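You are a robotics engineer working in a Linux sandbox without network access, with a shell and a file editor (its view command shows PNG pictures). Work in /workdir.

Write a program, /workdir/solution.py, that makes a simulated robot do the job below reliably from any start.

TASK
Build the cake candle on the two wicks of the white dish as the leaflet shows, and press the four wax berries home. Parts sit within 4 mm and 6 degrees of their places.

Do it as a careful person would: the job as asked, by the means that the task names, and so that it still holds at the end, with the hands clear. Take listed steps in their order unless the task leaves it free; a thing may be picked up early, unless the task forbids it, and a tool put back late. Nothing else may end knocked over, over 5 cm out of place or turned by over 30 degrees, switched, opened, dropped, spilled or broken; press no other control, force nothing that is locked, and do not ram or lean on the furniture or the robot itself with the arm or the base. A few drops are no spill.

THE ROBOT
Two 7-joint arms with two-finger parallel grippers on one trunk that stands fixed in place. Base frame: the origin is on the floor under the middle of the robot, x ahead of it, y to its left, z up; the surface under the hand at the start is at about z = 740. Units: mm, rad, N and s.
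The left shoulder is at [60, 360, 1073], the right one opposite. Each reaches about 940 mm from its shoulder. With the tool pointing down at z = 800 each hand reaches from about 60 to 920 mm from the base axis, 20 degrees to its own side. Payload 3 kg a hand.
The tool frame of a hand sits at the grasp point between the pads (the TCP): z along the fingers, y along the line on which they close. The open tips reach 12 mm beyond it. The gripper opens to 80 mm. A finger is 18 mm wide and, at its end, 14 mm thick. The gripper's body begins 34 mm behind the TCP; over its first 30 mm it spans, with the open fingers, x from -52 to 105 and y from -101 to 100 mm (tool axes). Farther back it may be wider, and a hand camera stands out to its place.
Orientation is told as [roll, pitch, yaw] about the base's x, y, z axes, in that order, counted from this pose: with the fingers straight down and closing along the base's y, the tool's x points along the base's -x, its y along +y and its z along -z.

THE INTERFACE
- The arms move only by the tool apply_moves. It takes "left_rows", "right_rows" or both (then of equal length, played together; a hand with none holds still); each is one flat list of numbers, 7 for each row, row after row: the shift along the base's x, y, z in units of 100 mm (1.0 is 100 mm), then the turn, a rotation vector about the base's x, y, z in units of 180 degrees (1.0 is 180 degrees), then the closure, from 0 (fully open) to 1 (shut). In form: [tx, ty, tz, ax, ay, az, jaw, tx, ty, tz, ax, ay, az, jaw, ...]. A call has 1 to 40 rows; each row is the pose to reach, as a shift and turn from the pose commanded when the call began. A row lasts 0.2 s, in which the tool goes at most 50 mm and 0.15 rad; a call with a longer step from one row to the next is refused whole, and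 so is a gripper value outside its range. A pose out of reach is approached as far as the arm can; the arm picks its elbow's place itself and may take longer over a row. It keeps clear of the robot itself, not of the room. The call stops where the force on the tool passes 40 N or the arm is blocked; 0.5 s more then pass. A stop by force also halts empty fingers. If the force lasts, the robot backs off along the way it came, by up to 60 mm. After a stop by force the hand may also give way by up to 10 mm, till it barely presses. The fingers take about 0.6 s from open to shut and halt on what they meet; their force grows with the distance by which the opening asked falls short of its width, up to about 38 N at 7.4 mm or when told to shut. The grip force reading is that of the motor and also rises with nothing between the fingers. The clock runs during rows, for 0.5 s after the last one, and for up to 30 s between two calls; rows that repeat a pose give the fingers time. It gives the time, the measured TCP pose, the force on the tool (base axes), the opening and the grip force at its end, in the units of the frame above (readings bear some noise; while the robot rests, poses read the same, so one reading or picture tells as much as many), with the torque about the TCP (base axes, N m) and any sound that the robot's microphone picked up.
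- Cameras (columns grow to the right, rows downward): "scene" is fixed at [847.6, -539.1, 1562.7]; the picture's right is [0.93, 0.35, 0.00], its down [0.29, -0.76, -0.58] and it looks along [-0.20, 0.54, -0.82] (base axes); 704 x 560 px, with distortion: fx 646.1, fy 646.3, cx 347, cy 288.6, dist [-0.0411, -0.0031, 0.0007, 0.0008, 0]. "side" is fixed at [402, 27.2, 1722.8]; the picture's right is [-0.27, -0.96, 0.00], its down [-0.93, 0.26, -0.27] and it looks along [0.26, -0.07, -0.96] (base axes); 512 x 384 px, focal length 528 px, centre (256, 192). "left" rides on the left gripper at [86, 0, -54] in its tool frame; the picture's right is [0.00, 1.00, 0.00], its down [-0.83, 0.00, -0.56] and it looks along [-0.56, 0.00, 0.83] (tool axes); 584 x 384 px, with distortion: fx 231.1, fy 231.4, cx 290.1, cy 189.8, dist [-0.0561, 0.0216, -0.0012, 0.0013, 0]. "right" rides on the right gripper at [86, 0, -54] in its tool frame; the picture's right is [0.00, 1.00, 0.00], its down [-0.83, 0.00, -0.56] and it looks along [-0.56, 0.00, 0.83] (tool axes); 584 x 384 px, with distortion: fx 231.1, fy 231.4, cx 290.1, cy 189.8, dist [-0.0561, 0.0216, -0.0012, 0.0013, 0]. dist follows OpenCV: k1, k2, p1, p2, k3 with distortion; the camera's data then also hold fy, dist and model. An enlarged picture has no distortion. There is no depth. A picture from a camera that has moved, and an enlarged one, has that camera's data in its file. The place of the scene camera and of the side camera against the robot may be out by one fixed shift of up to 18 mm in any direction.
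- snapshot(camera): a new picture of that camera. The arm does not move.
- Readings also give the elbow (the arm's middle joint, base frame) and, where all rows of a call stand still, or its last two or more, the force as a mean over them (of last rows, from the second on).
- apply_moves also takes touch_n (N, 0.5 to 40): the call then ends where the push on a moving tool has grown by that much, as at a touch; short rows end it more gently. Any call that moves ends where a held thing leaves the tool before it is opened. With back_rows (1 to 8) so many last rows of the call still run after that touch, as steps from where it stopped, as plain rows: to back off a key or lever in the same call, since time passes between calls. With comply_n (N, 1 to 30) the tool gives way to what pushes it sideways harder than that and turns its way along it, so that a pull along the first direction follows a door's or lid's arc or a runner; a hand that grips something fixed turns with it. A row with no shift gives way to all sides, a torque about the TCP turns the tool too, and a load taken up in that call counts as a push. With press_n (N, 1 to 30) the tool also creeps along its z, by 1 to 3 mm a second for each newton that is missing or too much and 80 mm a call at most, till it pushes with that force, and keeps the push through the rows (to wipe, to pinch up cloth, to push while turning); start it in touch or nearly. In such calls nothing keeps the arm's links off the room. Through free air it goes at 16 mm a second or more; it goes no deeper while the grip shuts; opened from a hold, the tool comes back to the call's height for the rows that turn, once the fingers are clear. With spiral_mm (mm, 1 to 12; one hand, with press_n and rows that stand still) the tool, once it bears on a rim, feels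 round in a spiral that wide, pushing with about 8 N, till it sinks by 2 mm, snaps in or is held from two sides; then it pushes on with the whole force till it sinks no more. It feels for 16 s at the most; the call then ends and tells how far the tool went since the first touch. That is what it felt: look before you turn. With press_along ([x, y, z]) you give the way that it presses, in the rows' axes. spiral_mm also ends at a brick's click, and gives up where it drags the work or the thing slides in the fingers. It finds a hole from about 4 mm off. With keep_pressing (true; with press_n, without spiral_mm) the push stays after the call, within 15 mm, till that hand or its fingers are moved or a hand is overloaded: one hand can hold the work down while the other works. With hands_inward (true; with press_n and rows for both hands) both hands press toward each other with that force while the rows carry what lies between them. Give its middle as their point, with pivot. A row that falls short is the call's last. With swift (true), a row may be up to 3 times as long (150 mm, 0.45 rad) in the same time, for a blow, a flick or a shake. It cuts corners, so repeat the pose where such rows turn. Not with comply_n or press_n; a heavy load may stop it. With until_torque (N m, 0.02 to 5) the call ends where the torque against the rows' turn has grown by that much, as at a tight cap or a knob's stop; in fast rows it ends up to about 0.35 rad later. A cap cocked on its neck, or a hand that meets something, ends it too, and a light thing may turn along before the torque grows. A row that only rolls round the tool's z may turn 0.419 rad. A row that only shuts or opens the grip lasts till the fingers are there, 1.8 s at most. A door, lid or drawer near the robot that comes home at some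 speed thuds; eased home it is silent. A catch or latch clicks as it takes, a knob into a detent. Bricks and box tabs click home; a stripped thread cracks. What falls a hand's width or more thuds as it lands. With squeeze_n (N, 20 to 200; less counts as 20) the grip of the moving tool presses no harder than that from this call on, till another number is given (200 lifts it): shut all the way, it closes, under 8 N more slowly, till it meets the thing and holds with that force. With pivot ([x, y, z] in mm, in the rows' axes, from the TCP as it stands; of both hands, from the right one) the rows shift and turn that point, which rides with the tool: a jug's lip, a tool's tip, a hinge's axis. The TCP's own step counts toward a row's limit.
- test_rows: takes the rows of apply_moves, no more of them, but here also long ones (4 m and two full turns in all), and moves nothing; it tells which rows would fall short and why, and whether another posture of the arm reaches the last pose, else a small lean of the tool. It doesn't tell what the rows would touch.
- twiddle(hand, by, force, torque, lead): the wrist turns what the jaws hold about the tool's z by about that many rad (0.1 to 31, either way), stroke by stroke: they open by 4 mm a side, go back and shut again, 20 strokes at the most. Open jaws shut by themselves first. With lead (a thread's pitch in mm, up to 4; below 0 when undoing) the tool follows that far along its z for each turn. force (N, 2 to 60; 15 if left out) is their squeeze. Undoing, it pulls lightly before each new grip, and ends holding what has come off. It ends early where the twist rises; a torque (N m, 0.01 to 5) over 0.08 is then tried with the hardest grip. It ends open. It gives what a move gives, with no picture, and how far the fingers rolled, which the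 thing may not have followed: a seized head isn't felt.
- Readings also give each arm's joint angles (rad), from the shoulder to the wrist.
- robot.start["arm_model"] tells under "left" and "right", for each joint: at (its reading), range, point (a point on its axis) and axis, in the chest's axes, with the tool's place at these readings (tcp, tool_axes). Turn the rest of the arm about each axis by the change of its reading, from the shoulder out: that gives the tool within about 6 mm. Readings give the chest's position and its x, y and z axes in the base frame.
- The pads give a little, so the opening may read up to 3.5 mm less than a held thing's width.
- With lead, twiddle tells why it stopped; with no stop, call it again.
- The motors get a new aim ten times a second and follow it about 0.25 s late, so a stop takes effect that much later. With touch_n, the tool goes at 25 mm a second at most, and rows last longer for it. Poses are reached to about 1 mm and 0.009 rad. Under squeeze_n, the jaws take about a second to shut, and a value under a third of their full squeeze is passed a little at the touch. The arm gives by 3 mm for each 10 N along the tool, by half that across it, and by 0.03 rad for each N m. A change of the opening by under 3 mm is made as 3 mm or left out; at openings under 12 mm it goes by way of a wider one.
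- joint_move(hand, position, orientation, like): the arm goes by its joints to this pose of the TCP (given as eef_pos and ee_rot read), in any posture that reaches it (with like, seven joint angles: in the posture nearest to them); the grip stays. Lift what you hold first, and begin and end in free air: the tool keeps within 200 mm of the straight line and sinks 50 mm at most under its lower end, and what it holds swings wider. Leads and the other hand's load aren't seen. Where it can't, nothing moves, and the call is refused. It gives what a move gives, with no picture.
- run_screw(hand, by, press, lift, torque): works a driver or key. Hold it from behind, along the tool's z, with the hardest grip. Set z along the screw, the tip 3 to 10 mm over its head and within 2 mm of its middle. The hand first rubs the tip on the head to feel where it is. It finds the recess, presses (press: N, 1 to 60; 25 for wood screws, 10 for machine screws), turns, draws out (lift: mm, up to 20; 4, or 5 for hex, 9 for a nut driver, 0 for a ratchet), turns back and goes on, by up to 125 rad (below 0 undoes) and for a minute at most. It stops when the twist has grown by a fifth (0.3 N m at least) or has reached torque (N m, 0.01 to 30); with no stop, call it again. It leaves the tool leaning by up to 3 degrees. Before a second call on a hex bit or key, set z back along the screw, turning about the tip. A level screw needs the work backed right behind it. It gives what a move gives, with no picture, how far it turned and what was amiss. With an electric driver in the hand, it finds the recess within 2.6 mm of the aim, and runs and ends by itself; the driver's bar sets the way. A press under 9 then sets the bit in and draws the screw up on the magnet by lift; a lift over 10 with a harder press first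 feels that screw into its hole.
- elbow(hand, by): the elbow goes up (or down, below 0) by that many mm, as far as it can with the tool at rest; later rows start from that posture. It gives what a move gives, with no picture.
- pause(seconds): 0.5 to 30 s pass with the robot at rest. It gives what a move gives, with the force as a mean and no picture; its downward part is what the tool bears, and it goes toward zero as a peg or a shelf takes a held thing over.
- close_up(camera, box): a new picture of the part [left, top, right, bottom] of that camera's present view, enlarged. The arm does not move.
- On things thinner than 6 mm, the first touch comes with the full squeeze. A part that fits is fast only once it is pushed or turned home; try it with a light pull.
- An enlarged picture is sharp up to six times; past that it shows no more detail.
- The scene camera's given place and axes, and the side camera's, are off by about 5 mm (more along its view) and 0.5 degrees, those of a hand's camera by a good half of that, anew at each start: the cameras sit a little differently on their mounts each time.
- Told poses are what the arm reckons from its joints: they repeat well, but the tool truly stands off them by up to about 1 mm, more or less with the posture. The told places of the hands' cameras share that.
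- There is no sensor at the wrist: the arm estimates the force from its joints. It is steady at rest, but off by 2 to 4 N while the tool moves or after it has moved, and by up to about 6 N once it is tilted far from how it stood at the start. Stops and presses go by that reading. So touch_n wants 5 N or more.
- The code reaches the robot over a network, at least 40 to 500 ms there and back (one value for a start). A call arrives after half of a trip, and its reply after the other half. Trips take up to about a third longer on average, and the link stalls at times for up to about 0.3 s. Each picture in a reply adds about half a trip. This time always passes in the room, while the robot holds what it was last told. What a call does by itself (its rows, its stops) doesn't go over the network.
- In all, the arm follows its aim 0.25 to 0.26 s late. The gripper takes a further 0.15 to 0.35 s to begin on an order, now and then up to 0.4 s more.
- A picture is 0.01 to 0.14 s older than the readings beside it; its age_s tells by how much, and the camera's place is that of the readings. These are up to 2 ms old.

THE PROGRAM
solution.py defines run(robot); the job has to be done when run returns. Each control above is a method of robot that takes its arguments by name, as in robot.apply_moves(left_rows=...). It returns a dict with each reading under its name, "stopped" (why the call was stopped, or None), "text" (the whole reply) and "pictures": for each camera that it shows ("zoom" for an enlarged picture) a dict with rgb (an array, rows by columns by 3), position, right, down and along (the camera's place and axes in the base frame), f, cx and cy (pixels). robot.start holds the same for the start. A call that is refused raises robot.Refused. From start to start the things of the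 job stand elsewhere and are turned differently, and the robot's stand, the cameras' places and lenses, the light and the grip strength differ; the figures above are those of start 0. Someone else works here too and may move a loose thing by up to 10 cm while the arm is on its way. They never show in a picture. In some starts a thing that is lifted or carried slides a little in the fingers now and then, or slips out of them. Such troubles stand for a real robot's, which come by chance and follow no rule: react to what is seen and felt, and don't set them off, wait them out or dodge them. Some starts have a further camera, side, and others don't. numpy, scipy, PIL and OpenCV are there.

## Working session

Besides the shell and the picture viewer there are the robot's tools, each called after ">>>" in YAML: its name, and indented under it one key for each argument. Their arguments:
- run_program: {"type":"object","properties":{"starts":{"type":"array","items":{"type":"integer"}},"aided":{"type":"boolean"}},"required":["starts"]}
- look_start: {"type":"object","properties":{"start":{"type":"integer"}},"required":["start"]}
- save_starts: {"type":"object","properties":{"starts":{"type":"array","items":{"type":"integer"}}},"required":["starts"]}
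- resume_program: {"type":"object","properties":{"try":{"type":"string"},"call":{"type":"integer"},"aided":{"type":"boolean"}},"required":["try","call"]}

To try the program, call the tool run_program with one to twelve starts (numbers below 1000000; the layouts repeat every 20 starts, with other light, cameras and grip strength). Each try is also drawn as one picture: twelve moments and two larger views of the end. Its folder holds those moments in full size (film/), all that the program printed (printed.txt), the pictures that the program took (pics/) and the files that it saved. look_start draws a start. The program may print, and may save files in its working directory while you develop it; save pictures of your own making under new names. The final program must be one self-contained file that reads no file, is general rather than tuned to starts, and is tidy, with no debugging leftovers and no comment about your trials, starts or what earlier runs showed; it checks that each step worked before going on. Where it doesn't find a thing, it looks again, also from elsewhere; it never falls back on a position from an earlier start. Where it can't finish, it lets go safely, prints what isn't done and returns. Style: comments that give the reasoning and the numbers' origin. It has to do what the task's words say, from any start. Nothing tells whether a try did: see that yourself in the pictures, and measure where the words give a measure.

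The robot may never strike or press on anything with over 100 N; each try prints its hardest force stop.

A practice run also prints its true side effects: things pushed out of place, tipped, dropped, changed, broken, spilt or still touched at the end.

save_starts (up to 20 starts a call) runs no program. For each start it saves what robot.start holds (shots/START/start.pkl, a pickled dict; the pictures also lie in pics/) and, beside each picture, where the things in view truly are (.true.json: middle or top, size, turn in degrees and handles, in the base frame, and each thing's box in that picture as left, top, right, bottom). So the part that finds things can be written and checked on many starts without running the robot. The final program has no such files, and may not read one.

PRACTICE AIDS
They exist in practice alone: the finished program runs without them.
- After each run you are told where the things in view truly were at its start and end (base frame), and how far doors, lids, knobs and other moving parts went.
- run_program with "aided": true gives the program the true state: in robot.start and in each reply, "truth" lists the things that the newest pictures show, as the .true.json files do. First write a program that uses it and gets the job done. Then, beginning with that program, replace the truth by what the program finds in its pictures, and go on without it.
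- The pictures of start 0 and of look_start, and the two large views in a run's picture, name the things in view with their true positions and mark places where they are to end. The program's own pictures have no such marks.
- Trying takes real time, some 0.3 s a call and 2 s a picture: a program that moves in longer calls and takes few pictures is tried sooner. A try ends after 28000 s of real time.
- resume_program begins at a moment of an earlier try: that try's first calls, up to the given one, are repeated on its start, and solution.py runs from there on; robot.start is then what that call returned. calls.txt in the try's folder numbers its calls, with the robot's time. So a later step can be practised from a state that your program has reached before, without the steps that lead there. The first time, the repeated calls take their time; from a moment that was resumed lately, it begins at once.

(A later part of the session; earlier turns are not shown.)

```bash
cd /workdir; ls; wc -l src/*; cat src/a_base.py src/b_view.py src/c_hand.py
```

```text
__pycache__
build.sh
dbg.py
final.sh
geo.py
lib.py
pics
plib.py
res.sh
runs
shots
solution.py
src
start0
tmp
  155 src/a_base.py
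  122 src/b_view.py
  225 src/c_hand.py
  196 src/d_fit.py
  203 src/e_find.py
  104 src/f_scene.py
  672 src/g_job.py
 1677 total
"""Builds the cake candle: six wax layers on the dish's two wicks, then four berries.

Plan
  1. Both hand cameras survey the table; the same pictures calibrate their mounts.
  2. Each layer is taken across its width, measured in the hand and lowered over the wicks.
  3. The berries lie on their sides. A hand takes one across its body, stands it on the other
     hand's fingers, takes it again from the tip, sets the peg in its socket and presses it home.
Every step is checked by sight or feel and is tried again when it did not work.

Units are mm, N and rad (degrees where a name or comment says so). A pose is a 4 x 4 matrix.
"""
from contextlib import suppress
from dataclasses import dataclass
from functools import cache, cached_property
from itertools import combinations, islice, product

import cv2
import numpy as np
from scipy import ndimage
from scipy.optimize import least_squares
from scipy.spatial import KDTree
from scipy.spatial.transform import Rotation

# ---------------------------------------------------------------------------------------------
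# The parts. Sizes were measured in enlarged pictures from several sides.
# ---------------------------------------------------------------------------------------------
TABLE = 740.0
ORDER = ("brown", "cream", "pink", "cream", "yellow", "green")    # the leaflet's steps 2 to 7
THICKNESS = {"brown": 14.0, "cream": 10.0, "pink": 14.0, "yellow": 14.0, "green": 11.0}
LAYER = (120.0, 50.0)
DISH = (162.0, 88.0)
DISH_TOP = 9.0
WICKS = (-30.0, 30.0)                  # along the dish; the layers' holes lie alike
WICK_TOP = 95.0
BLOCK = (172.0, 34.0, 16.0)            # the wooden berry block, only ever an obstacle here
BLOCK_PITCH = 44.0                     # from one of its four holes to the next
LEAFLET = (420.0, 193.0, 265.0)        # wide, deep and high
# The leaflet's step 8, with each socket's place along the icing.
SOCKETS = ((-13.0, "blackberry"), (13.0, "blackberry"), (-48.0, "strawberry"), (48.0, "strawberry"))
# A berry's radius along its axis, from the middle of its thick part (0) toward the tip.
BASE = -8.0                            # its flat base, from which the peg sticks out
PEG_END = BASE - 8.8
PEG = [(PEG_END, 1.8), (PEG_END + 1, 2.7), (BASE + 1, 2.7)]
PROFILE = {
    "blackberry": [(BASE, 7.2), (-5.5, 8.6), (-0.7, 9.2), (4, 8.6), (8.5, 6.4), (11.7, 2.0)],
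    "strawberry": [(BASE, 7.3), (-4.7, 10.1), (-1, 10.25), (3, 9.8), (7, 7.9), (12.5, 4.9), (14.3, 3.2), (15, 1.0)],
}

# Colours as (log R/G, log B/G, log G), less those of the table's wood in the same picture:
# that takes out the colour cast and the exposure. Each is a middle and a half range.
COLOUR = {
    "brown": ((0.19, 0.29, -0.80), (0.14, 0.21, 0.60)),
    "pink": ((0.27, 0.60, -0.15), (0.14, 0.16, 0.60)),
    "yellow": ((-0.02, -0.36, 0.10), (0.12, 0.21, 0.55)),
    "green": ((-0.43, 0.20, 0.15), (0.12, 0.11, 0.60)),
    "white": ((-0.18, 0.45, 0.35), (0.10, 0.15, 0.50)),
    "wood": ((0.01, 0.05, -0.20), (0.10, 0.24, 0.75)),
    "pad": ((-0.18, 0.40, -1.55), (0.22, 0.30, 0.85)),       # the black finger pads
    "mat": ((-0.35, 0.38, -0.15), (0.09, 0.11, 0.50)),     # the green table next to the wooden one
}
WOOD_HUE = np.array([0.17, -0.51])     # the wood's own log R/G and log B/G in white light

HANDS = ("left", "right")
UP = np.array([0.0, 0.0, 1.0])
inv = np.linalg.inv
norm = np.linalg.norm


class Trouble(Exception):
    """A step did not work out; it may be tried again."""


class NoRoom(Trouble):
    """No hand can get at a part where it lies."""


# ---------------------------------------------------------------------------------------------
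# Geometry
# ---------------------------------------------------------------------------------------------
def unit(v):
    v = np.asarray(v, float)
    return v / np.maximum(norm(v, axis=-1, keepdims=True), 1e-9)


def across(v, axis):
    """The direction of v's part at right angles to the unit vector axis."""
    return unit(v - axis * np.dot(v, axis))


def wrap(angle, period=2 * np.pi):
    return (angle + period / 2) % period - period / 2


def frame(position=(0, 0, 0), turn=(0, 0, 0)):
    pose = np.eye(4)
    pose[:3, :3] = cv2.Rodrigues(np.array(turn, float))[0]
    pose[:3, 3] = position
    return pose


def flat(x, y, z, yaw):
    return frame((x, y, z), (0, 0, yaw))


def axes(position, x, z):
    """The pose with this z axis whose x axis comes closest to x."""
    z = unit(z)
    x = across(np.asarray(x, float), z)
    pose = frame(position)
    pose[:3, :3] = np.c_[x, np.cross(z, x), z]
    return pose


def put(pose, points):
    return np.asarray(points, float) @ pose[:3, :3].T + pose[:3, 3]


def raised(pose, by):
    return frame((0, 0, by)) @ pose


def at_least(pose, z):
    return raised(pose, max(0.0, z - pose[2, 3]))


def yaw_of(pose):
    return np.arctan2(pose[1, 0], pose[0, 0])


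def turn_of(pose):
    return Rotation.from_matrix(pose[:3, :3]).as_rotvec()


def gap(a, b):
    """Distance and angle between two poses."""
    return norm(a[:3, 3] - b[:3, 3]), norm(turn_of(inv(a) @ b))


DOWN = np.diag([-1.0, 1.0, -1.0, 1.0])


def aim(position, yaw=0.0, pitch=0.0, roll=0.0):
    """A tool pose, in degrees from straight down. A positive pitch raises the camera's side."""
    yaw, pitch, roll = np.radians([yaw, pitch, roll])
    return flat(*position, yaw) @ frame(turn=(0, pitch, 0)) @ frame(turn=(roll, 0, 0)) @ DOWN


def yaw_and_lean(pose):
    """Splits a tool's orientation into a yaw and a lean (a rotation vector) that turns with it."""
    axis = np.cross(-UP, pose[:3, 2])
    lean = unit(axis) * np.arctan2(norm(axis), -pose[2, 2])
    yaw = yaw_of(frame(turn=-lean) @ pose @ DOWN)
    return yaw, put(flat(0, 0, 0, -yaw), lean)


# ---------------------------------------------------------------------------------------------
# Pictures
# ---------------------------------------------------------------------------------------------
def camera_pose(picture):
    return axes(picture["position"], picture["right"], picture["along"])


class View:
    """One picture of a hand's camera, with the pose and the opening that the hand had.

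    The camera is placed by the hand's reading, not by its own told place: the two part by up to
    2 mm with the posture, and the hand moves by the former. Solids before the view are not looked at.
    """

    def __init__(self, hand, picture, before=()):
        self.hand, self.before = hand, list(before)
        self.opening = hand.opening
        self.tool = hand.pose
        self.tools = {each: each.pose for each in hand.body.hands}
        self.focal = np.array([picture["f"], picture.get("fy", picture["f"])])
        self.centre = np.array([picture["cx"], picture["cy"]])
        self.dist = np.array(picture.get("dist", np.zeros(5)), float)
        self.rgb = picture["rgb"]
        self.image = cv2.GaussianBlur(self.rgb.astype(np.float32), (0, 0), 0.8)
        self.size = np.array(self.rgb.shape[1::-1])

    @property
    def pose(self):
        return self.tool @ self.hand.mount

    @property
    def eye(self):
        return self.pose[:3, 3]

    def pixels(self, points, pose=None):
        """Where points of the base frame show; those behind the camera land far outside."""
        local = put(inv(self.pose if pose is None else pose), points)
        xy = np.clip(local[..., :2] / np.maximum(local[..., 2:], 1e-3), -3, 3)
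        if self.dist.any():
            k1, k2, p1, p2, _ = self.dist
            x, y = xy[..., 0], xy[..., 1]
            r2 = np.minimum(x * x + y * y, 3.0)      # the polynomial only holds within the picture
            gain = 1 + k1 * r2 + k2 * r2 * r2
            xy = np.stack([x * gain + 2 * p1 * x * y + p2 * (r2 + 2 * x * x),
                           y * gain + p1 * (r2 + 2 * y * y) + 2 * p2 * x * y], -1)
        return xy * self.focal + self.centre

    def shows(self, points):
        pixels = self.pixels(points)
        return np.all((pixels > 0) & (pixels < self.size), -1)

    def rays(self, pixels):
        xy = (np.asarray(pixels, float).reshape(-1, 1, 2) - self.centre) / self.focal
        xy = cv2.undistortPoints(xy, np.eye(3), self.dist)[:, 0]
        return unit(np.c_[xy, np.ones(len(xy))]) @ self.pose[:3, :3].T

    def on_plane(self, pixels, z):
        rays = self.rays(pixels)
        return self.eye + rays * (z - self.eye[2]) / np.minimum(rays[:, 2:], -1e-3)

    def scale(self, points):
        """Pixels per mm at these points."""
        return self.focal[0] / np.maximum(put(inv(self.pose), points)[..., 2], 1.0)

    def sample(self, pixels, image=None):
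        image = self.image if image is None else image
        grid = np.asarray(pixels, np.float32).reshape(len(pixels), -1, 2)
        values = cv2.remap(image, grid, None, cv2.INTER_LINEAR)
        return values.reshape(np.shape(pixels)[:-1] + image.shape[2:])

    def covered(self, solids):
        """The mask of the picture that these convex solids (each a set of points) hide."""
        mask = np.zeros(self.size[::-1], np.uint8)
        for points in solids:
            hull = cv2.convexHull(np.round(self.pixels(points)).astype(np.int32))
            cv2.fillConvexPoly(mask, hull, 1)
        return mask

    def clear(self, solids=(), margin=1.0):
        """The mask of what is hidden neither by the hand itself nor by these solids."""
        own = [put(self.tool, corners(box, margin)) for box in hand_boxes(self.opening)[:7]]      # fingers and palm
        mask = 1 - self.covered(own + self.before + list(solids))
        mask[[0, 1, -2, -1]] = mask[:, [0, 1, -2, -1]] = 0
        return mask

    def logs(self):
        """Log R/G, log B/G and log G of each pixel. The 3 calms the grain in the dark."""
        red, green, blue = np.moveaxis(np.log(self.image + 3), 2, 0)
        return np.dstack([red - green, blue - green, green])

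    def wood(self):
        """The wood's colour: the median of the yellow-brown pixels, far the most of the table."""
        logs = self.logs()[::3, ::3].reshape(-1, 3)
        hue = WOOD_HUE if self.hand.wood is None else self.hand.wood[:2]
        woody = np.all(np.abs(logs[:, :2] - hue) < (0.12, 0.22), 1)
        if woody.mean() < 0.05 and self.hand.wood is not None:
            return self.hand.wood
        return np.median(logs[woody] if woody.any() else logs, 0)

    @cached_property
    def colours(self):
        """Each pixel's colour in the terms of COLOUR."""
        return self.logs() - np.r_[self.hand.wood[:2], self.wood()[2]].astype(np.float32)

    def mask(self, kind):
        """The pixels that have the colour of this kind of thing."""
        if kind in PROFILE:            # berries are dark in green and lean to magenta, like nothing near them
            red, blue = self.colours[..., 0] + WOOD_HUE[0], self.colours[..., 1] + WOOD_HUE[1]
            # Near sure pixels the test is milder: blur mixes a thin peg with what lies behind it, and
            # a strawberry's rim mirrors the table over some 3 mm.
            if kind == "strawberry":
                sure, maybe = (red > 0.65) & (blue > -0.35), (red > 0.55) & (blue < red - 0.55)
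                near = self.focal[0] / 45
            else:
                sure = (red + blue > 0.33) & (blue > 0.08) & (red < 0.65) & (blue > red - 0.25)
                maybe = (red + blue > 0.03) & (blue > red - 0.38) & (red > 0.1) & (self.colours[..., 2] < -0.3)
                near = 8
            return sure | (maybe & (cv2.dilate(sure.astype(np.uint8), np.ones((2 * int(near) + 1,) * 2)) > 0))
        middle, spread = COLOUR["white" if kind in ("cream", "dish") else kind]
        return np.all(np.abs(self.colours - middle) < spread, -1)


# ---------------------------------------------------------------------------------------------
# The hands
# ---------------------------------------------------------------------------------------------
FINGER_TIP = 12.0                      # beyond the TCP
FINGER_HALF = 9.0                      # half a finger's width
NO_LIMIT = {"squeeze_n": 200}          # under a limit the jaws creep and may end 3 mm off the opening asked


def hand_boxes(opening):
    """The hand as boxes (x, y and z ranges) in the tool frame, as the other hand's camera measured it."""
    finger = [((-9, 9), (0, 14.5), (-6, FINGER_TIP)), ((-10, 10), (6, 20), (-15, -6)), ((-11, 11), (8, 26), (-34, -15))]
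    boxes = [(x, sorted(side * (opening / 2 + np.array(y))), z) for side in (1, -1) for x, y, z in finger]
    return np.array(boxes + [
        ((-19, 19), (-101, 101), (-100, -34)),                                             # palm
        ((-28, 28), (-101, 101), (-104, -66)), ((-33, 33), (-50, 50), (-106, -58)),        # its thicker back
        ((-52, -29), (-17, 17), (-81, -44)),                                               # box on its back
        ((72, 105), (-14, 14), (-81, -47)), ((25, 90), (-14, 14), (-100, -72)),            # camera, stalk
        ((-45, 45), (-45, 45), (-240, -106)), ((-80, -40), (40, 80), (-140, -106))], float)    # wrist, knob


def corners(box, margin=0.0):
    return np.array(list(product(*(np.asarray(box) + (-margin, margin)))))


def around(point, radius):
    return point + corners([(-radius, radius)] * 3) * 0.75


class Hand:
    """One arm with its gripper and camera."""

    SHOULDER = np.array([60.0, 360.0, 1073.0])
    WRIST_RANGE = (-3.648, 2.077)      # of the last joint

    def __init__(self, body, name):
        self.body, self.name = body, name
        self.side = 1 if name == "left" else -1
        self.shoulder = self.SHOULDER * (1, self.side, 1)
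        self.closure = 0.0
        self.load = None               # the Part that it holds, with its pose in the tool frame
        picture = body.robot.start["pictures"][name]
        self.told_mount = inv(self.pose) @ camera_pose(picture)
        self.mount = self.told_mount
        self.wood = None
        self.first_angles = self.reading("joint angles")
        self.first_view = View(self, picture)

    def reading(self, key):
        return np.array(self.body.state[f"{self.name}_{key}"], float)

    @property
    def pose(self):
        roll, pitch, yaw = np.degrees(self.reading("ee_rot"))
        return aim(self.reading("eef_pos"), yaw, pitch, roll)

    @property
    def opening(self):
        return float(self.reading("gripper_width"))

    def posture(self, pose):
        """Spare reach, wrist bend and last joint angle at a pose, with the elbow up.

        From the arm's model: the wrist lies 207 behind the TCP and 88 aside; shoulder to elbow
        is 327 and elbow to wrist 393, and the forearm's axis is 0.21 rad steeper than that line.
        """
        z = pose[:3, 2]
        behind = pose[:3, 3] - 207 * z
        aside = across((self.shoulder - behind) * (1, 1, 0), z)
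        for _ in range(4):
            line = behind + 88 * aside - self.shoulder
            length = norm(line)
            slope = np.arccos(np.clip((393 ** 2 + length ** 2 - 327 ** 2) / (2 * 393 * length), -1, 1)) + 0.21
            forearm = unit(line) * np.cos(slope) - across(UP, unit(line)) * np.sin(slope)
            aside = unit(aside - 2 * across(forearm, z))
        middle = np.mean(self.WRIST_RANGE)
        last = self.side * np.arctan2(aside @ pose[:3, 1], aside @ pose[:3, 0])
        return 719 - length, np.arccos(forearm @ z), middle + wrap(last - middle)

    def strain(self, pose):
        """0 for an easy pose, about 1 at the arm's limits, infinite beyond them."""
        spare, bend, last = self.posture(pose)
        room = min(last - self.WRIST_RANGE[0], self.WRIST_RANGE[1] - last)
        if spare < 4 or room < 0.06 or bend < 0.1:
            return np.inf
        return max(0, 1 - spare / 40) + max(0, 1 - room / 0.5) + max(0, 1 - bend / 0.45)

    def full_yaw(self, pose, last):
        """The tool's yaw, counted on through full turns as the last joint's angle has it."""
        outward = pose[:2, 3] - self.shoulder[:2]
        expected = np.arctan2(outward[1], outward[0]) + self.side * last
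        return expected + wrap(yaw_and_lean(pose)[0] - expected)

    def path(self, targets, step=40.0, turn=0.13):
        """Poses along straight lines through the targets, turning the way the wrist can."""
        poses, start = [], self.pose
        yaw, lean = self.full_yaw(start, self.reading("joint angles")[6]), yaw_and_lean(start)[1]
        for end in targets:
            distance, angle = gap(start, end)
            new_yaw, new_lean = yaw_and_lean(end)
            new_yaw = yaw + wrap(new_yaw - yaw) if angle < 0.3 else self.full_yaw(end, self.posture(end)[2])
            count = int(max(distance / step, (abs(new_yaw - yaw) + norm(new_lean - lean)) / turn)) + 1
            for part in np.arange(1, count + 1) / count:
                position = start[:3, 3] + part * (end[:3, 3] - start[:3, 3])
                poses.append(flat(*position, yaw + part * (new_yaw - yaw)) @ frame(turn=lean + part * (new_lean - lean)) @ DOWN)
            start, yaw, lean = end, new_yaw, new_lean
        return poses

    def rows(self, poses):
        here, rows, last = self.pose, [], np.zeros(3)
        for pose in poses:
            turn = turn_of(pose @ inv(here))
            last = min(turn, turn - 2 * np.pi * unit(turn), key=lambda way: norm(way - last))    # on past half a turn
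            rows += [*(pose[:3, 3] - here[:3, 3]) / 100, *last / np.pi, self.closure]
        return {f"{self.name}_rows": [float(value) for value in rows]}

    def play(self, poses, **options):
        """Runs through the poses, under half a turn to a call; returns why it stopped, or None."""
        for first in range(0, len(poses), 22):
            stopped = self.body.call("apply_moves", **self.rows(poses[first:first + 22]), **options)
            if stopped:
                return stopped
        return None

    def can(self, *targets):
        """Whether the robot itself expects to get through these poses from where the hand is."""
        try:
            return "in reach" in self.body.robot.test_rows(**self.rows(self.path(targets, 150, 0.7)))["text"]
        except self.body.robot.Refused:
            return False

    def move(self, *targets, step=40.0, opening=None):
        """A move through free air, which has to arrive."""
        if opening is not None:
            self.closure = 1 - opening / 80
        poses = self.path(targets, step)
        stopped = self.play(poses, **({} if opening is None else NO_LIMIT))
        for _ in range(2):
            # The arm may stall where its wrist has to swing round, and a move out of a touch first unbends it.
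            stalled = stopped and "blocked" in stopped and norm(self.reading("wrist_force")) < 10
            if stalled or not stopped and gap(self.pose, targets[-1])[0] > 2.5:
                reached = np.argmin([np.dot(gap(self.pose, pose), (1, 300)) for pose in poses])
                stopped = self.play(self.path(poses[reached:], step))
        distance, angle = gap(self.pose, targets[-1])
        if stopped or distance > 4 or angle > 0.04:
            raise Trouble(f"the {self.name} hand fell short by {distance:.0f} mm and {angle:.2f} rad ({stopped})")

    def untwist(self):
        """Goes back to the start's posture. Left alone, the joints wander toward their limits."""
        if np.abs(self.reading("joint angles") - self.first_angles)[:5].max() > 0.8:
            with suppress(Trouble):
                self.body.call("joint_move", hand=self.name, position=self.reading("eef_pos").tolist(),
                               orientation=self.reading("ee_rot").tolist(), like=self.first_angles.tolist())
            note('untwist', self.name, self.reading("joint angles"), self.body.state["stopped"])

    def is_holding(self):
        """Jaws that lose what they hold shut to under 1 mm; a berry is the thinnest load."""
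        return self.load is not None and self.opening > 12

    def settle(self, target, within=0.5):
        """The joints stick and slip by about 1 mm, so a move is repeated till it ends close, above all sideways."""
        for attempt in range(7):
            miss = norm((self.pose[:3, 3] - target[:3, 3]) * (1, 1, 0.5))
            if miss < within + 0.04 * attempt and gap(self.pose, target)[1] < 0.01:
                return
            self.move(target, step=15)

    def feel(self, target, force=7.0, step=5.0):
        """Goes toward the target until it touches something; returns how far it stayed short."""
        direction = unit(target[:3, 3] - self.pose[:3, 3])
        self.play(self.path([target], step), touch_n=force)
        return float((target[:3, 3] - self.pose[:3, 3]) @ direction)

    def open(self, opening):
        self.closure, self.load = 1 - opening / 80, None
        self.play([self.pose], **NO_LIMIT)
        self.body.call("pause", seconds=0.5)       # the fingers may begin that late

    def shut(self, force):
        self.closure = 1.0
        self.play([self.pose], squeeze_n=force)
        self.body.call("pause", seconds=0.5)

    def finger_tips(self):
        return [put(self.pose, corners(box, 1)) for box in hand_boxes(self.opening)[[0, 3]]]

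    def snapshot(self):
        return View(self, self.body.robot.snapshot(camera=self.name)["pictures"][self.name])

    def close_up(self, points, before=()):
        """An enlarged picture of the part of the view that holds these points, with solids before them."""
        whole = self.first_view
        pixels = whole.pixels(points, self.pose @ self.mount)
        middle, half = (pixels.max(0) + pixels.min(0)) / 2, np.maximum(np.ptp(pixels, axis=0) / 2 + 4, 32)
        low, high = np.maximum(middle - half, 0), np.minimum(middle + half, whole.size)
        if np.any(high - low < 16):
            raise Trouble(f"the {self.name} camera does not face what it should look at")
        reply = self.body.robot.close_up(camera=self.name, box=[int(v) for v in (*low, *high)])
        return View(self, reply["pictures"]["zoom"], before)

    def facing(self, point, distance, yaw, pitch):
        """The tool pose whose camera has the point in the middle of its picture."""
        pose = aim((0, 0, 0), yaw, pitch)
        return frame(point - put(pose @ self.mount, (0, 0, distance))) @ pose


class Body:
    """The robot with its latest readings."""

    def __init__(self, robot):
        self.robot, self.state, self.hands = robot, robot.start, []
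        self.hands = [Hand(self, name) for name in HANDS]
        self.snapped = False           # whether the microphone has heard a snap since this was last reset

    def call(self, control, **arguments):
        try:
            self.state = getattr(self.robot, control)(**arguments)
        except self.robot.Refused as refusal:
            raise Trouble(f"{control} was refused: {refusal}") from refusal
        self.snapped |= "snap" in str(self.state.get("heard"))
        return self.state["stopped"]

    def other(self, hand):
        return self.hands[1 - self.hands.index(hand)]
```

```bash
cd /workdir; cat src/d_fit.py src/e_find.py
```

```text
# ---------------------------------------------------------------------------------------------
# Measuring: a part's outline is laid over the pictures and moved till it fits
# ---------------------------------------------------------------------------------------------
def slab(size, rings, corner=4.5):
    """A block with rounded corners, from rings of (inset, height) over its underside's middle."""
    points = []
    for (inset, z), quarter, step in product(rings, range(4), range(4)):
        angle = (quarter + step / 3) * np.pi / 2
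        sign = np.sign([np.cos((quarter + 0.5) * np.pi / 2), np.sin((quarter + 0.5) * np.pi / 2)])
        centre = sign * (np.array(size) / 2 - corner - inset)
        points.append([*(centre + corner * np.array([np.cos(angle), np.sin(angle)])), z])
    return np.array(points)


def lathe(profile):
    """A round solid about the z axis, from (z, radius) pairs."""
    angles = np.arange(24) * np.pi / 12
    return np.array([[r * np.cos(a), r * np.sin(a), z] for z, r in profile for a in angles])


# Each shape is a list of convex pieces. The cream is a plate with a rim of beads; its shape spans their crowns.
SHAPES = {kind: [slab(LAYER, [(0, 0), (0, thickness)])] for kind, thickness in THICKNESS.items()}
BEAD = lathe([(5 + 5 * np.sin(angle), 5.2 * np.cos(angle)) for angle in np.linspace(-1.2, 1.2, 7)])
SHAPES["cream"] = [np.vstack([slab(LAYER, [(3, 0), (3, 10)], 3)] + [BEAD + (x, y, 0) for x in (-55, 55) for y in (-20, 20)])]
SHAPES["dish"] = [slab(DISH, [(0.5, 2), (0, 4), (0, 7), (1.5, DISH_TOP)], 5)]
SHAPES["block"] = [slab(BLOCK[:2], [(0, 0), (0, BLOCK[2])])]
TOP_FACES = {kind: [slab(LAYER, [(0, THICKNESS[kind])])] for kind in THICKNESS if kind != "cream"}
SHAPES.update({kind: [lathe(profile), lathe(PEG)] for kind, profile in PROFILE.items()})
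# A finger pad's outline as its own camera sees it, from the middle of its gripping face.
SHAPES["pad"] = [np.array([[side * x, y, z] for side in (1, -1) for y in (0.6, 9.4)
                           for x, z in ((9.45, -5.3), (9.45, 6.2), (8.7, 9.1), (6.55, 11.25), (3.65, 12))])]


@cache
def surface_points(kind):
    points = np.vstack(SHAPES[kind])
    if kind in PROFILE:
        return points
    (x, y, top) = points.max(0)
    return np.array(list(product(np.linspace(-x, x, int(x / 2.5)), np.linspace(-y, y, int(y / 2.5)), (top / 3, top))))


@dataclass(eq=False)
class Part:
    kind: str
    pose: np.ndarray       # of a slab: its underside's middle, x along it; of a berry: z to the tip

    @property
    def place(self):
        return self.pose[:3, 3]

    @property
    def is_berry(self):
        return self.kind in PROFILE

    def surface(self):
        """Points on it, close enough together that no finger passes between them."""
        return put(self.pose, surface_points(self.kind))

    def solids(self, margin=0.0):
        """The convex pieces in the base frame, each blown up by the margin."""
        return [put(self.pose, piece + margin * np.sign(piece - piece.mean(0))) for piece in SHAPES[self.kind]]


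def outline(view, pieces, pose):
    """Points of convex pieces on their common outline in a view, with pixels and outward normals."""
    found, hulls = [], []
    for piece in pieces:
        pixels = view.pixels(put(pose, piece)).astype(np.float32)
        order = cv2.convexHull(pixels, returnPoints=False)[:, 0]
        order = np.r_[order, order[0]]
        run = np.r_[0, np.cumsum(norm(np.diff(pixels[order], axis=0), axis=1))]
        stops = np.linspace(0, run[-1], int(np.clip(run[-1] / 4, 24, 140)), endpoint=False)
        points, ahead = [np.stack([np.interp(stops + lead, run, piece[order, k]) for k in range(3)], 1) for lead in (0, 0.5)]
        here = view.pixels(put(pose, points))
        tangents = unit(view.pixels(put(pose, ahead)) - here)
        found.append((points, here, tangents[:, ::-1] * (1, -1)))
        hulls.append(pixels[order])
    bare = [[all(cv2.pointPolygonTest(hull, tuple(pixel), True) < -2 for k, hull in enumerate(hulls) if k != own)
             for pixel in found[own][1]] for own in range(len(found))]
    return [np.vstack([piece[column][keep] for piece, keep in zip(found, bare)]) for column in range(3)]


def likeness(view, kind, solids=()):
    """1 where a view has the part's colour, -1 where not, 0 where the hand or a solid is before it."""
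    return (2 * view.mask(kind).astype(np.float32) - 1) * view.clear(solids)


class Trace:
    """Where a part's outline truly runs in a view, within a reach (mm) of where it is expected."""

    def __init__(self, view, like, kind, pose, reach):
        points, pixels, normals = outline(view, TOP_FACES.get(kind, SHAPES[kind]), pose)
        if kind == "cream":            # only at the crowns, 10 mm apart, does it reach its shape's outline
            beads = points[:, :2] + (55, 20)
            points[:, :2] -= np.where(np.abs(points[:, :2]) < (55, 20), wrap(beads, 10), 0)
            pixels = view.pixels(put(pose, points))
        scale = view.scale(put(pose, points))
        span = int(np.clip(reach * np.median(scale), 3, 90)) + 4
        steps = np.arange(-span, span + 1.0)
        lines = view.sample(pixels[:, None] + steps[:, None] * normals[:, None], like)
        seen = np.all(lines[:, span - 4:span + 5] != 0, 1)
        # Going outward, the part ends where the longest run of its colour ends.
        total = np.cumsum(lines - 1e-3, axis=1)
        end = np.argmax(total - np.minimum.accumulate(total, axis=1), axis=1)
        near = np.take_along_axis(lines, np.clip(end[:, None] + np.arange(-3, 5), 0, 2 * span), 1)
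        good = (near[:, :3].mean(1) > 0.3) & (near[:, -3:].mean(1) < -0.3) & (end >= 3) & (end < 2 * span - 3)
        shift = steps[end] + 0.5
        if kind in TOP_FACES:
            # Where a side shows beyond the top's edge, only its shade marks that edge. It is
            # taken once the other edges have brought the outline close.
            side = np.sum((view.pixels(put(pose, points * (1, 1, 0))) - pixels) * normals, 1)
            shift[side > 1] = 0
            good = np.where(side > 1, (side > 4) & (reach < 2.5) & seen & (lines[:, span - 3] > 0), good)
            seen &= (side <= 1) | (side > 4)
        # The colour test shifts a blurred edge a little; the steepest change of colour does not.
        fine = shift[:, None] + np.arange(-3.5, 4, 0.5)
        colours = view.sample(pixels[:, None] + fine[..., None] * normals[:, None])
        weight = np.sum((colours[:, 2:] - colours[:, :-2]) ** 2, axis=2) ** 2 + 1e-6
        shift = np.sum(weight * fine[:, 1:-1], 1) / weight.sum(1)
        self.view, self.points, self.normals, self.scale = view, points[good], normals[good], scale[good]
        self.pixels = (pixels + shift[:, None] * normals)[good]
        self.visible = np.count_nonzero(seen | good)

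    def misfit(self, pose, camera=None):
        """By how many mm the outline at this pose passes each traced point."""
        return np.sum((self.view.pixels(put(pose, self.points), camera) - self.pixels) * self.normals, 1) / self.scale


def fit(kind, guess, views, slack, reach=8.0, solids=(), holder=None):
    """The pose that fits these views best, and the share of the visible outline that agrees with it.

    slack tells how far the pose may be from the guess, along and about its own axes (mm, rad).
    The pose of a part that a hand holds is given and returned in that hand's frame.
    """
    likes = [likeness(view, kind, solids) for view in views]
    slack = np.array(slack, float)
    # Knobbly outlines may run a little inside or outside the shape, which is no sign of distance.
    swell = 0.0 if kind in TOP_FACES else 0.5 if kind in PROFILE else 0.1
    state = np.zeros(10)

    def pose_of(state):
        return guess @ frame(state[:3] * slack[:3], state[3:6] * slack[3:])

    def shown(state):
        """The part's pose for each view. The two arms' told poses disagree by up to 2 mm."""
        if holder is None:
            return [pose_of(state)] * len(views)
        return [frame(2 * state[7:] * (view.hand is not holder)) @ view.tools[holder] @ pose_of(state) for view in views]

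    def errors(state):
        return [trace.misfit(pose) + swell * state[6] for trace, pose in zip(traces, shown(state))]

    for width in np.maximum([reach, reach * 0.6, reach * 0.3, 1.5, 1.0], 1.0):
        traces = [Trace(view, like, kind, pose, width) for view, like, pose in zip(views, likes, shown(state))]
        state = least_squares(lambda s: np.r_[tamed(np.concatenate(errors(s)), width / 2), s], state, max_nfev=8).x
    agreeing = sum(np.count_nonzero(np.abs(error) < 1 + 1 / trace.scale) for trace, error in zip(traces, errors(state)))
    return pose_of(state), agreeing / max(sum(trace.visible for trace in traces), 24)


def tamed(errors, width):
    """Errors whose squares grow only slowly beyond the width, so that stray ones count for little."""
    return np.sign(errors) * width * np.sqrt(np.log1p((errors / width) ** 2))


def calibrate(hand, views, parts):
    """Finds how the camera truly sits on the hand, and with that where these flat parts lie.

    It is the one mount with which all views agree on the parts and show the pads in their places.
    """
    sightings = [(view, likeness(view, part.kind), k) for view in views for k, part in enumerate(parts) if view.shows(part.place)]
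    pads = [(view, 2 * view.mask("pad").astype(np.float32) - 1, view.tool @ flat(0, 0, 0, turn) @ frame((0, view.opening / 2, 0)))
            for view in views for turn in (0, np.pi)]
    state = np.zeros(6 + 3 * len(parts))

    def unpack(state):
        mount = hand.told_mount @ frame(state[:3], state[3:6] / 200)
        return mount, [part.pose @ flat(x, y, 0, turn / 50) for part, (x, y, turn) in zip(parts, state[6:].reshape(-1, 3))]

    for reach in (12, 8, 4, 2, 1.5):
        hand.mount, poses = unpack(state)
        traces = [(Trace(view, like, parts[k].kind, poses[k], reach), k) for view, like, k in sightings]
        pad_traces = [(Trace(view, like, "pad", pose, reach * 0.7), pose) for view, like, pose in pads]

        def misfit(state):
            mount, poses = unpack(state)
            errors = [trace.misfit(poses[k], trace.view.tool @ mount) for trace, k in traces]
            errors += [2 * trace.misfit(pose, trace.view.tool @ mount) for trace, pose in pad_traces]
            return np.r_[tamed(np.concatenate(errors), reach / 4), state / 10]

        state = least_squares(misfit, state, max_nfev=6).x
    hand.mount, poses = unpack(state)
    for part, pose in zip(parts, poses):
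        part.pose = pose


# ---------------------------------------------------------------------------------------------
# Finding: the views vote on a map of the table
# ---------------------------------------------------------------------------------------------
CELL = 3.0
MAP_CORNER = np.array([270.0, -510.0])      # the map covers what the hands can reach
GRID = np.stack(np.meshgrid(np.arange(260), np.arange(340), indexing="ij"), -1) * CELL + MAP_CORNER


def cells(z):
    return np.dstack([GRID, np.full(GRID.shape[:2], z)])


def votes(views, images, points):
    """For each point, the mean of what the images (1, -1, or 0 for no say) show there."""
    said = np.array([view.sample(view.pixels(points), image) for view, image in zip(views, images)])
    return said.sum(0) / np.maximum(np.abs(said).sum(0), 1)


def footprint(part, margin=0.0):
    """The map's cells under a part."""
    mask = np.zeros(GRID.shape[:2], np.uint8)
    indices = np.round((np.vstack(part.solids(margin))[:, :2] - MAP_CORNER) / CELL).astype(np.int32)
    return cv2.fillConvexPoly(mask, cv2.convexHull(indices[:, ::-1].copy()), 1) > 0


def best_rectangle(said, size, hollow):
    """The rectangle that is fullest, but for its hollow, and has least round it: score (to 1.5) and pose."""
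    offsets = np.stack(np.meshgrid(*[np.arange(-36, 37) * CELL] * 2, indexing="ij"), -1)
    best = (-np.inf, None)
    for yaw in np.radians(np.arange(0, 180, 4)):
        local = np.abs(offsets @ flat(0, 0, 0, yaw)[:2, :2])
        outside = np.max(local - np.array(size) / 2, -1)
        inner, ring = (outside < -1) & np.any(2 * local >= hollow, -1), (outside > 2) & (outside < 12)
        scores = cv2.filter2D(said, -1, inner / inner.sum() - 0.5 * ring / ring.sum(), borderType=cv2.BORDER_CONSTANT)
        cell = np.unravel_index(np.argmax(scores), scores.shape)
        if scores[cell] > best[0]:
            best = (scores[cell], flat(*GRID[cell], TABLE, yaw))
    return best


def find_slab(views, kind, barred, neutral=()):
    """A layer or the dish outside the barred cells, or None. Neutral colours count neither way."""
    images = [likeness(view, kind) for view in views]
    for (view, image), colour in product(zip(views, images), neutral):
        image[view.mask(colour)] = 0
    # Of the dish only the rim counts, which the cake leaves bare.
    size, hollow, top = (DISH, np.add(LAYER, 12), DISH_TOP) if kind == "dish" else (LAYER, (0, 0), THICKNESS[kind])
    score, pose = best_rectangle(np.where(barred, -0.3, votes(views, images, cells(TABLE + top))), size, hollow)
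    note('slab', kind, score, pose[:2, 3])
    return Part(kind, pose) if score > (0.65 if kind == "dish" else 0.8) else None


def berry_spots(view, kind):
    """The pixels in the middle of the blobs that have a berry's colour and about its size."""
    mask = cv2.morphologyEx(view.mask(kind).astype(np.uint8), cv2.MORPH_CLOSE, np.ones((3, 3)))
    count, _, stats, middles = cv2.connectedComponentsWithStats(mask)
    if count < 2:
        return np.zeros((0, 2))
    # A berry shows about 300 square mm; the margins allow for slant and for a berry on the cake.
    area = stats[1:, cv2.CC_STAT_AREA] / view.scale(view.on_plane(middles[1:], TABLE + 10)) ** 2
    return middles[1:][(area > 70) & (area < 1100)]


def find_berries(views, kind):
    """Where the rays to blobs of this colour cross, as points in the order of their support."""
    rays = [(view, view.rays(spots)) for view in views if len(spots := berry_spots(view, kind))]
    clear = {view: view.clear() for view in views}
    found = []
    for (one, these), (two, those) in combinations(rays, 2):
        for this, that in product(these, those):
            lengths = np.linalg.lstsq(np.c_[this, -that], two.eye - one.eye, rcond=None)[0]
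            ends = one.eye + lengths[0] * this, two.eye + lengths[1] * that
            point = np.mean(ends, 0)
            if this @ that > 0.98 or norm(ends[0] - ends[1]) > 6 or not TABLE + 2 < point[2] < TABLE + WICK_TOP + 10:
                continue
            misses = np.array([norm(np.cross(point - view.eye, directions), axis=1).min() for view, directions in rays])
            seeing = sum(view.sample(view.pixels(point[None]), clear[view])[0] for view in views)
            if np.count_nonzero(misses < 7) > 0.55 * seeing:
                found.append((np.sum(np.maximum(7 - misses, 0)), point))
    points = []
    for _, point in sorted(found, key=lambda entry: -entry[0]):
        if all(norm(point - other) > 15 for other in points):
            points.append(point)
    return points


def berry_near(views, kind, point):
    """The middle of the berry that these close views show within 25 mm of the point."""
    rows, sums = [np.eye(3) * 0.02], [point * 0.02]        # with one view, the distance stays as it was
    for view in views:
        scale = view.scale(point)
        # Wearing 3.5 mm off the blob takes away the peg and parts berries that touch.
        body = cv2.distanceTransform(ndimage.binary_fill_holes(view.mask(kind)).astype(np.uint8), cv2.DIST_L2, 3) > 3.5 * scale
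        middles = cv2.connectedComponentsWithStats(body.astype(np.uint8))[3][1:]
        misses = norm(middles - view.pixels(point), axis=1) / scale
        if misses.min(initial=99) > 25:
            raise Trouble(f"the {kind} is not where it was")
        ray = view.rays(middles[np.argmin(misses)])[0]
        rows.append(np.eye(3) - np.outer(ray, ray))
        sums.append(rows[-1] @ view.eye)
    return np.linalg.lstsq(np.vstack(rows), np.concatenate(sums), rcond=None)[0]


def lying_berry(views, kind, point, *known):
    """The pose of the berry at this point, and how well it agrees: it is tried in all directions."""
    likes = [np.maximum(likeness(view, kind), -0.4) for view in views]     # masks err on the small side

    def cover(pose):
        return sum(like[view.covered(Part(kind, pose).solids()) > 0].sum() / view.scale(point) ** 2 for view, like in zip(views, likes))

    # From upright: a blackberry rests at 87 degrees and a strawberry at 114; either may lean or stand.
    guesses = [flat(*point, heading) @ frame(turn=(0, tilt, 0))
               for heading in np.radians(np.arange(0, 360, 20)) for tilt in np.radians([20, 55, 87, 114, 160])]
    fits = [fit(kind, guess, views, (4, 4, 4, 0.4, 0.4, 0), 5) for guess in (*sorted(guesses, key=cover)[-3:], *known)]
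    pose, agreement = max(fits, key=lambda found: cover(found[0]))
    return raised(pose, max(0, TABLE - Part(kind, pose).surface()[:, 2].min())), agreement


def hole_near(view, place):
    """The middle of the dark hole within 6 mm of this pose's origin, in its xy plane; or None."""
    steps = np.arange(-40, 41) / 4
    points = np.stack(np.meshgrid(steps, steps, 0, indexing="ij"), -1)[:, :, 0]
    green = view.sample(view.pixels(put(place, points)))[..., 1]
    labels, count = ndimage.label(green < 0.55 * np.percentile(green, 70))
    for hole in sorted((points[labels == k + 1] for k in range(count)), key=len, reverse=True):
        if 4 < len(hole) / 16 < 70 and norm(hole.mean(0)) < 6:      # square mm: the holes are 4 and 6 mm wide
            note('hole', hole.mean(0), len(hole) / 16)
            return hole.mean(0)
    return None


def table_images(views, parts):
    """1 where a view shows bare table or one of the parts, -1 where it shows something else."""
    solids = [solid for part in parts for solid in part.solids(5)]
    return [(2 * (view.mask("wood") | view.mask("mat") | view.covered(solids)).astype(np.float32) - 1) * view.clear() for view in views]


class Borders:
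    """The table's near edge, and the leaflets that stand like tents in a row along its far side."""

    SIDEWAYS = np.arange(-540, 541, CELL)

    def __init__(self, views):
        images, middle = table_images(views, []), np.abs(GRID[0, :, 1]) < 300
        bare, xs, ys = votes(views, images, cells(TABLE))[:, middle], GRID[:, 0, 0], GRID[0, middle, 1]
        self.near = np.median(xs[np.argmin(np.cumsum(bare[:100] + 0.3, axis=0), 0)])
        # The cake's leaflet hides the table over more than half of this width, from one straight line on.
        far = xs[150 + np.argmax(np.cumsum(bare[150:], axis=0), 0)]
        lines = product(np.arange(-0.2, 0.2, 0.01), xs[150:230])
        slope, x = max(lines, key=lambda line: np.sum(np.maximum(5 - np.abs(far - line[0] * ys - line[1]), 0)))
        self.foot = flat(x, 0, TABLE, -np.arctan(slope))
        # Beside it parts may lie behind that line, as far back as a third of the views see the table.
        depths = np.arange(0, LEAFLET[1], CELL)
        strip = put(self.foot, [[(depth, aside, 0) for aside in self.SIDEWAYS] for depth in depths])
        seen = ndimage.uniform_filter(votes(views, images, strip), (5, 1))
        spans = [np.abs(self.SIDEWAYS - centre) < LEAFLET[0] / 2 + 3 for centre in np.arange(-300, 301, CELL)]
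        self.depths = ndimage.median_filter(np.max(depths[:, None] * (seen > -0.3), axis=0), 9)
        self.depths[min(spans, key=lambda span: seen[2:4, span].sum())] = 0
        note('leaflet', x, slope, self.SIDEWAYS[min(spans, key=lambda span: seen[2:4, span].sum())].mean())

    def beyond_foot(self, points):
        return put(inv(self.foot), points)[..., 0]

    def in_leaflet(self, points):
        local = put(inv(self.foot), points)
        return local[..., 0] > np.interp(local[..., 1], self.SIDEWAYS, self.depths) - 4

    def surface(self):
        """Points on the leaflets' two sheets. They lean by 20 degrees; 17 are on the safe side."""
        feet = np.c_[self.depths, self.SIDEWAYS, np.zeros(len(self.depths))]
        slope = np.tan(np.radians(17))
        return np.vstack([put(self.foot, feet + (x, 0, z)) for z in np.arange(0, LEAFLET[2] + 12, 8) for x in (z * slope, LEAFLET[1] - z * slope)])


def find_blocks(views):
    """The berry block has the table's colour, so it is known by its row of four dark holes."""
    images = []
    for view in views:
        green = view.colours[..., 2]
        dark = cv2.morphologyEx(green, cv2.MORPH_BLACKHAT, np.ones((9, 9))) > 0.3
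        images.append((2 * cv2.dilate(dark.astype(np.float32), np.ones((3, 3))) - 1) * view.clear())
    labels, _ = ndimage.label(votes(views, images, cells(TABLE + BLOCK[2])) > 0.2)
    holes = np.array([GRID[patch].mean((0, 1)) for patch in ndimage.find_objects(labels) if max(labels[patch].shape) < 7])
    blocks = []
    for a, b in combinations(holes, 2):
        if abs(norm(b - a) - 3 * BLOCK_PITCH) < 4 and all(norm(holes - a - (b - a) * k / 3, axis=1).min() < 3.5 for k in (1, 2)):
            blocks.append(Part("block", flat(*(a + b) / 2, TABLE, np.arctan2(*(b - a)[::-1]))))
    return blocks


def find_clutter(views, parts, borders):
    """Points that fill the other things: the room through which nearly no view sees the table."""
    images = table_images(views, parts)
    for view, image in zip(views, images):
        rows, columns = np.nonzero(image < 0)
        spots = view.on_plane(np.c_[columns, rows], TABLE)
        image[rows, columns] *= (spots[:, 0] > borders.near + 6) & (borders.beyond_foot(spots) < -8)    # not floor or leaflet
    points = []
    for z in TABLE + np.arange(6, 64, 8):                                     # the tape gun is 58 high
        points.append(cells(z + 3)[ndimage.binary_opening(votes(views, images, cells(z)) < -0.6, np.ones((3, 3)))])
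    return np.vstack(points)
```

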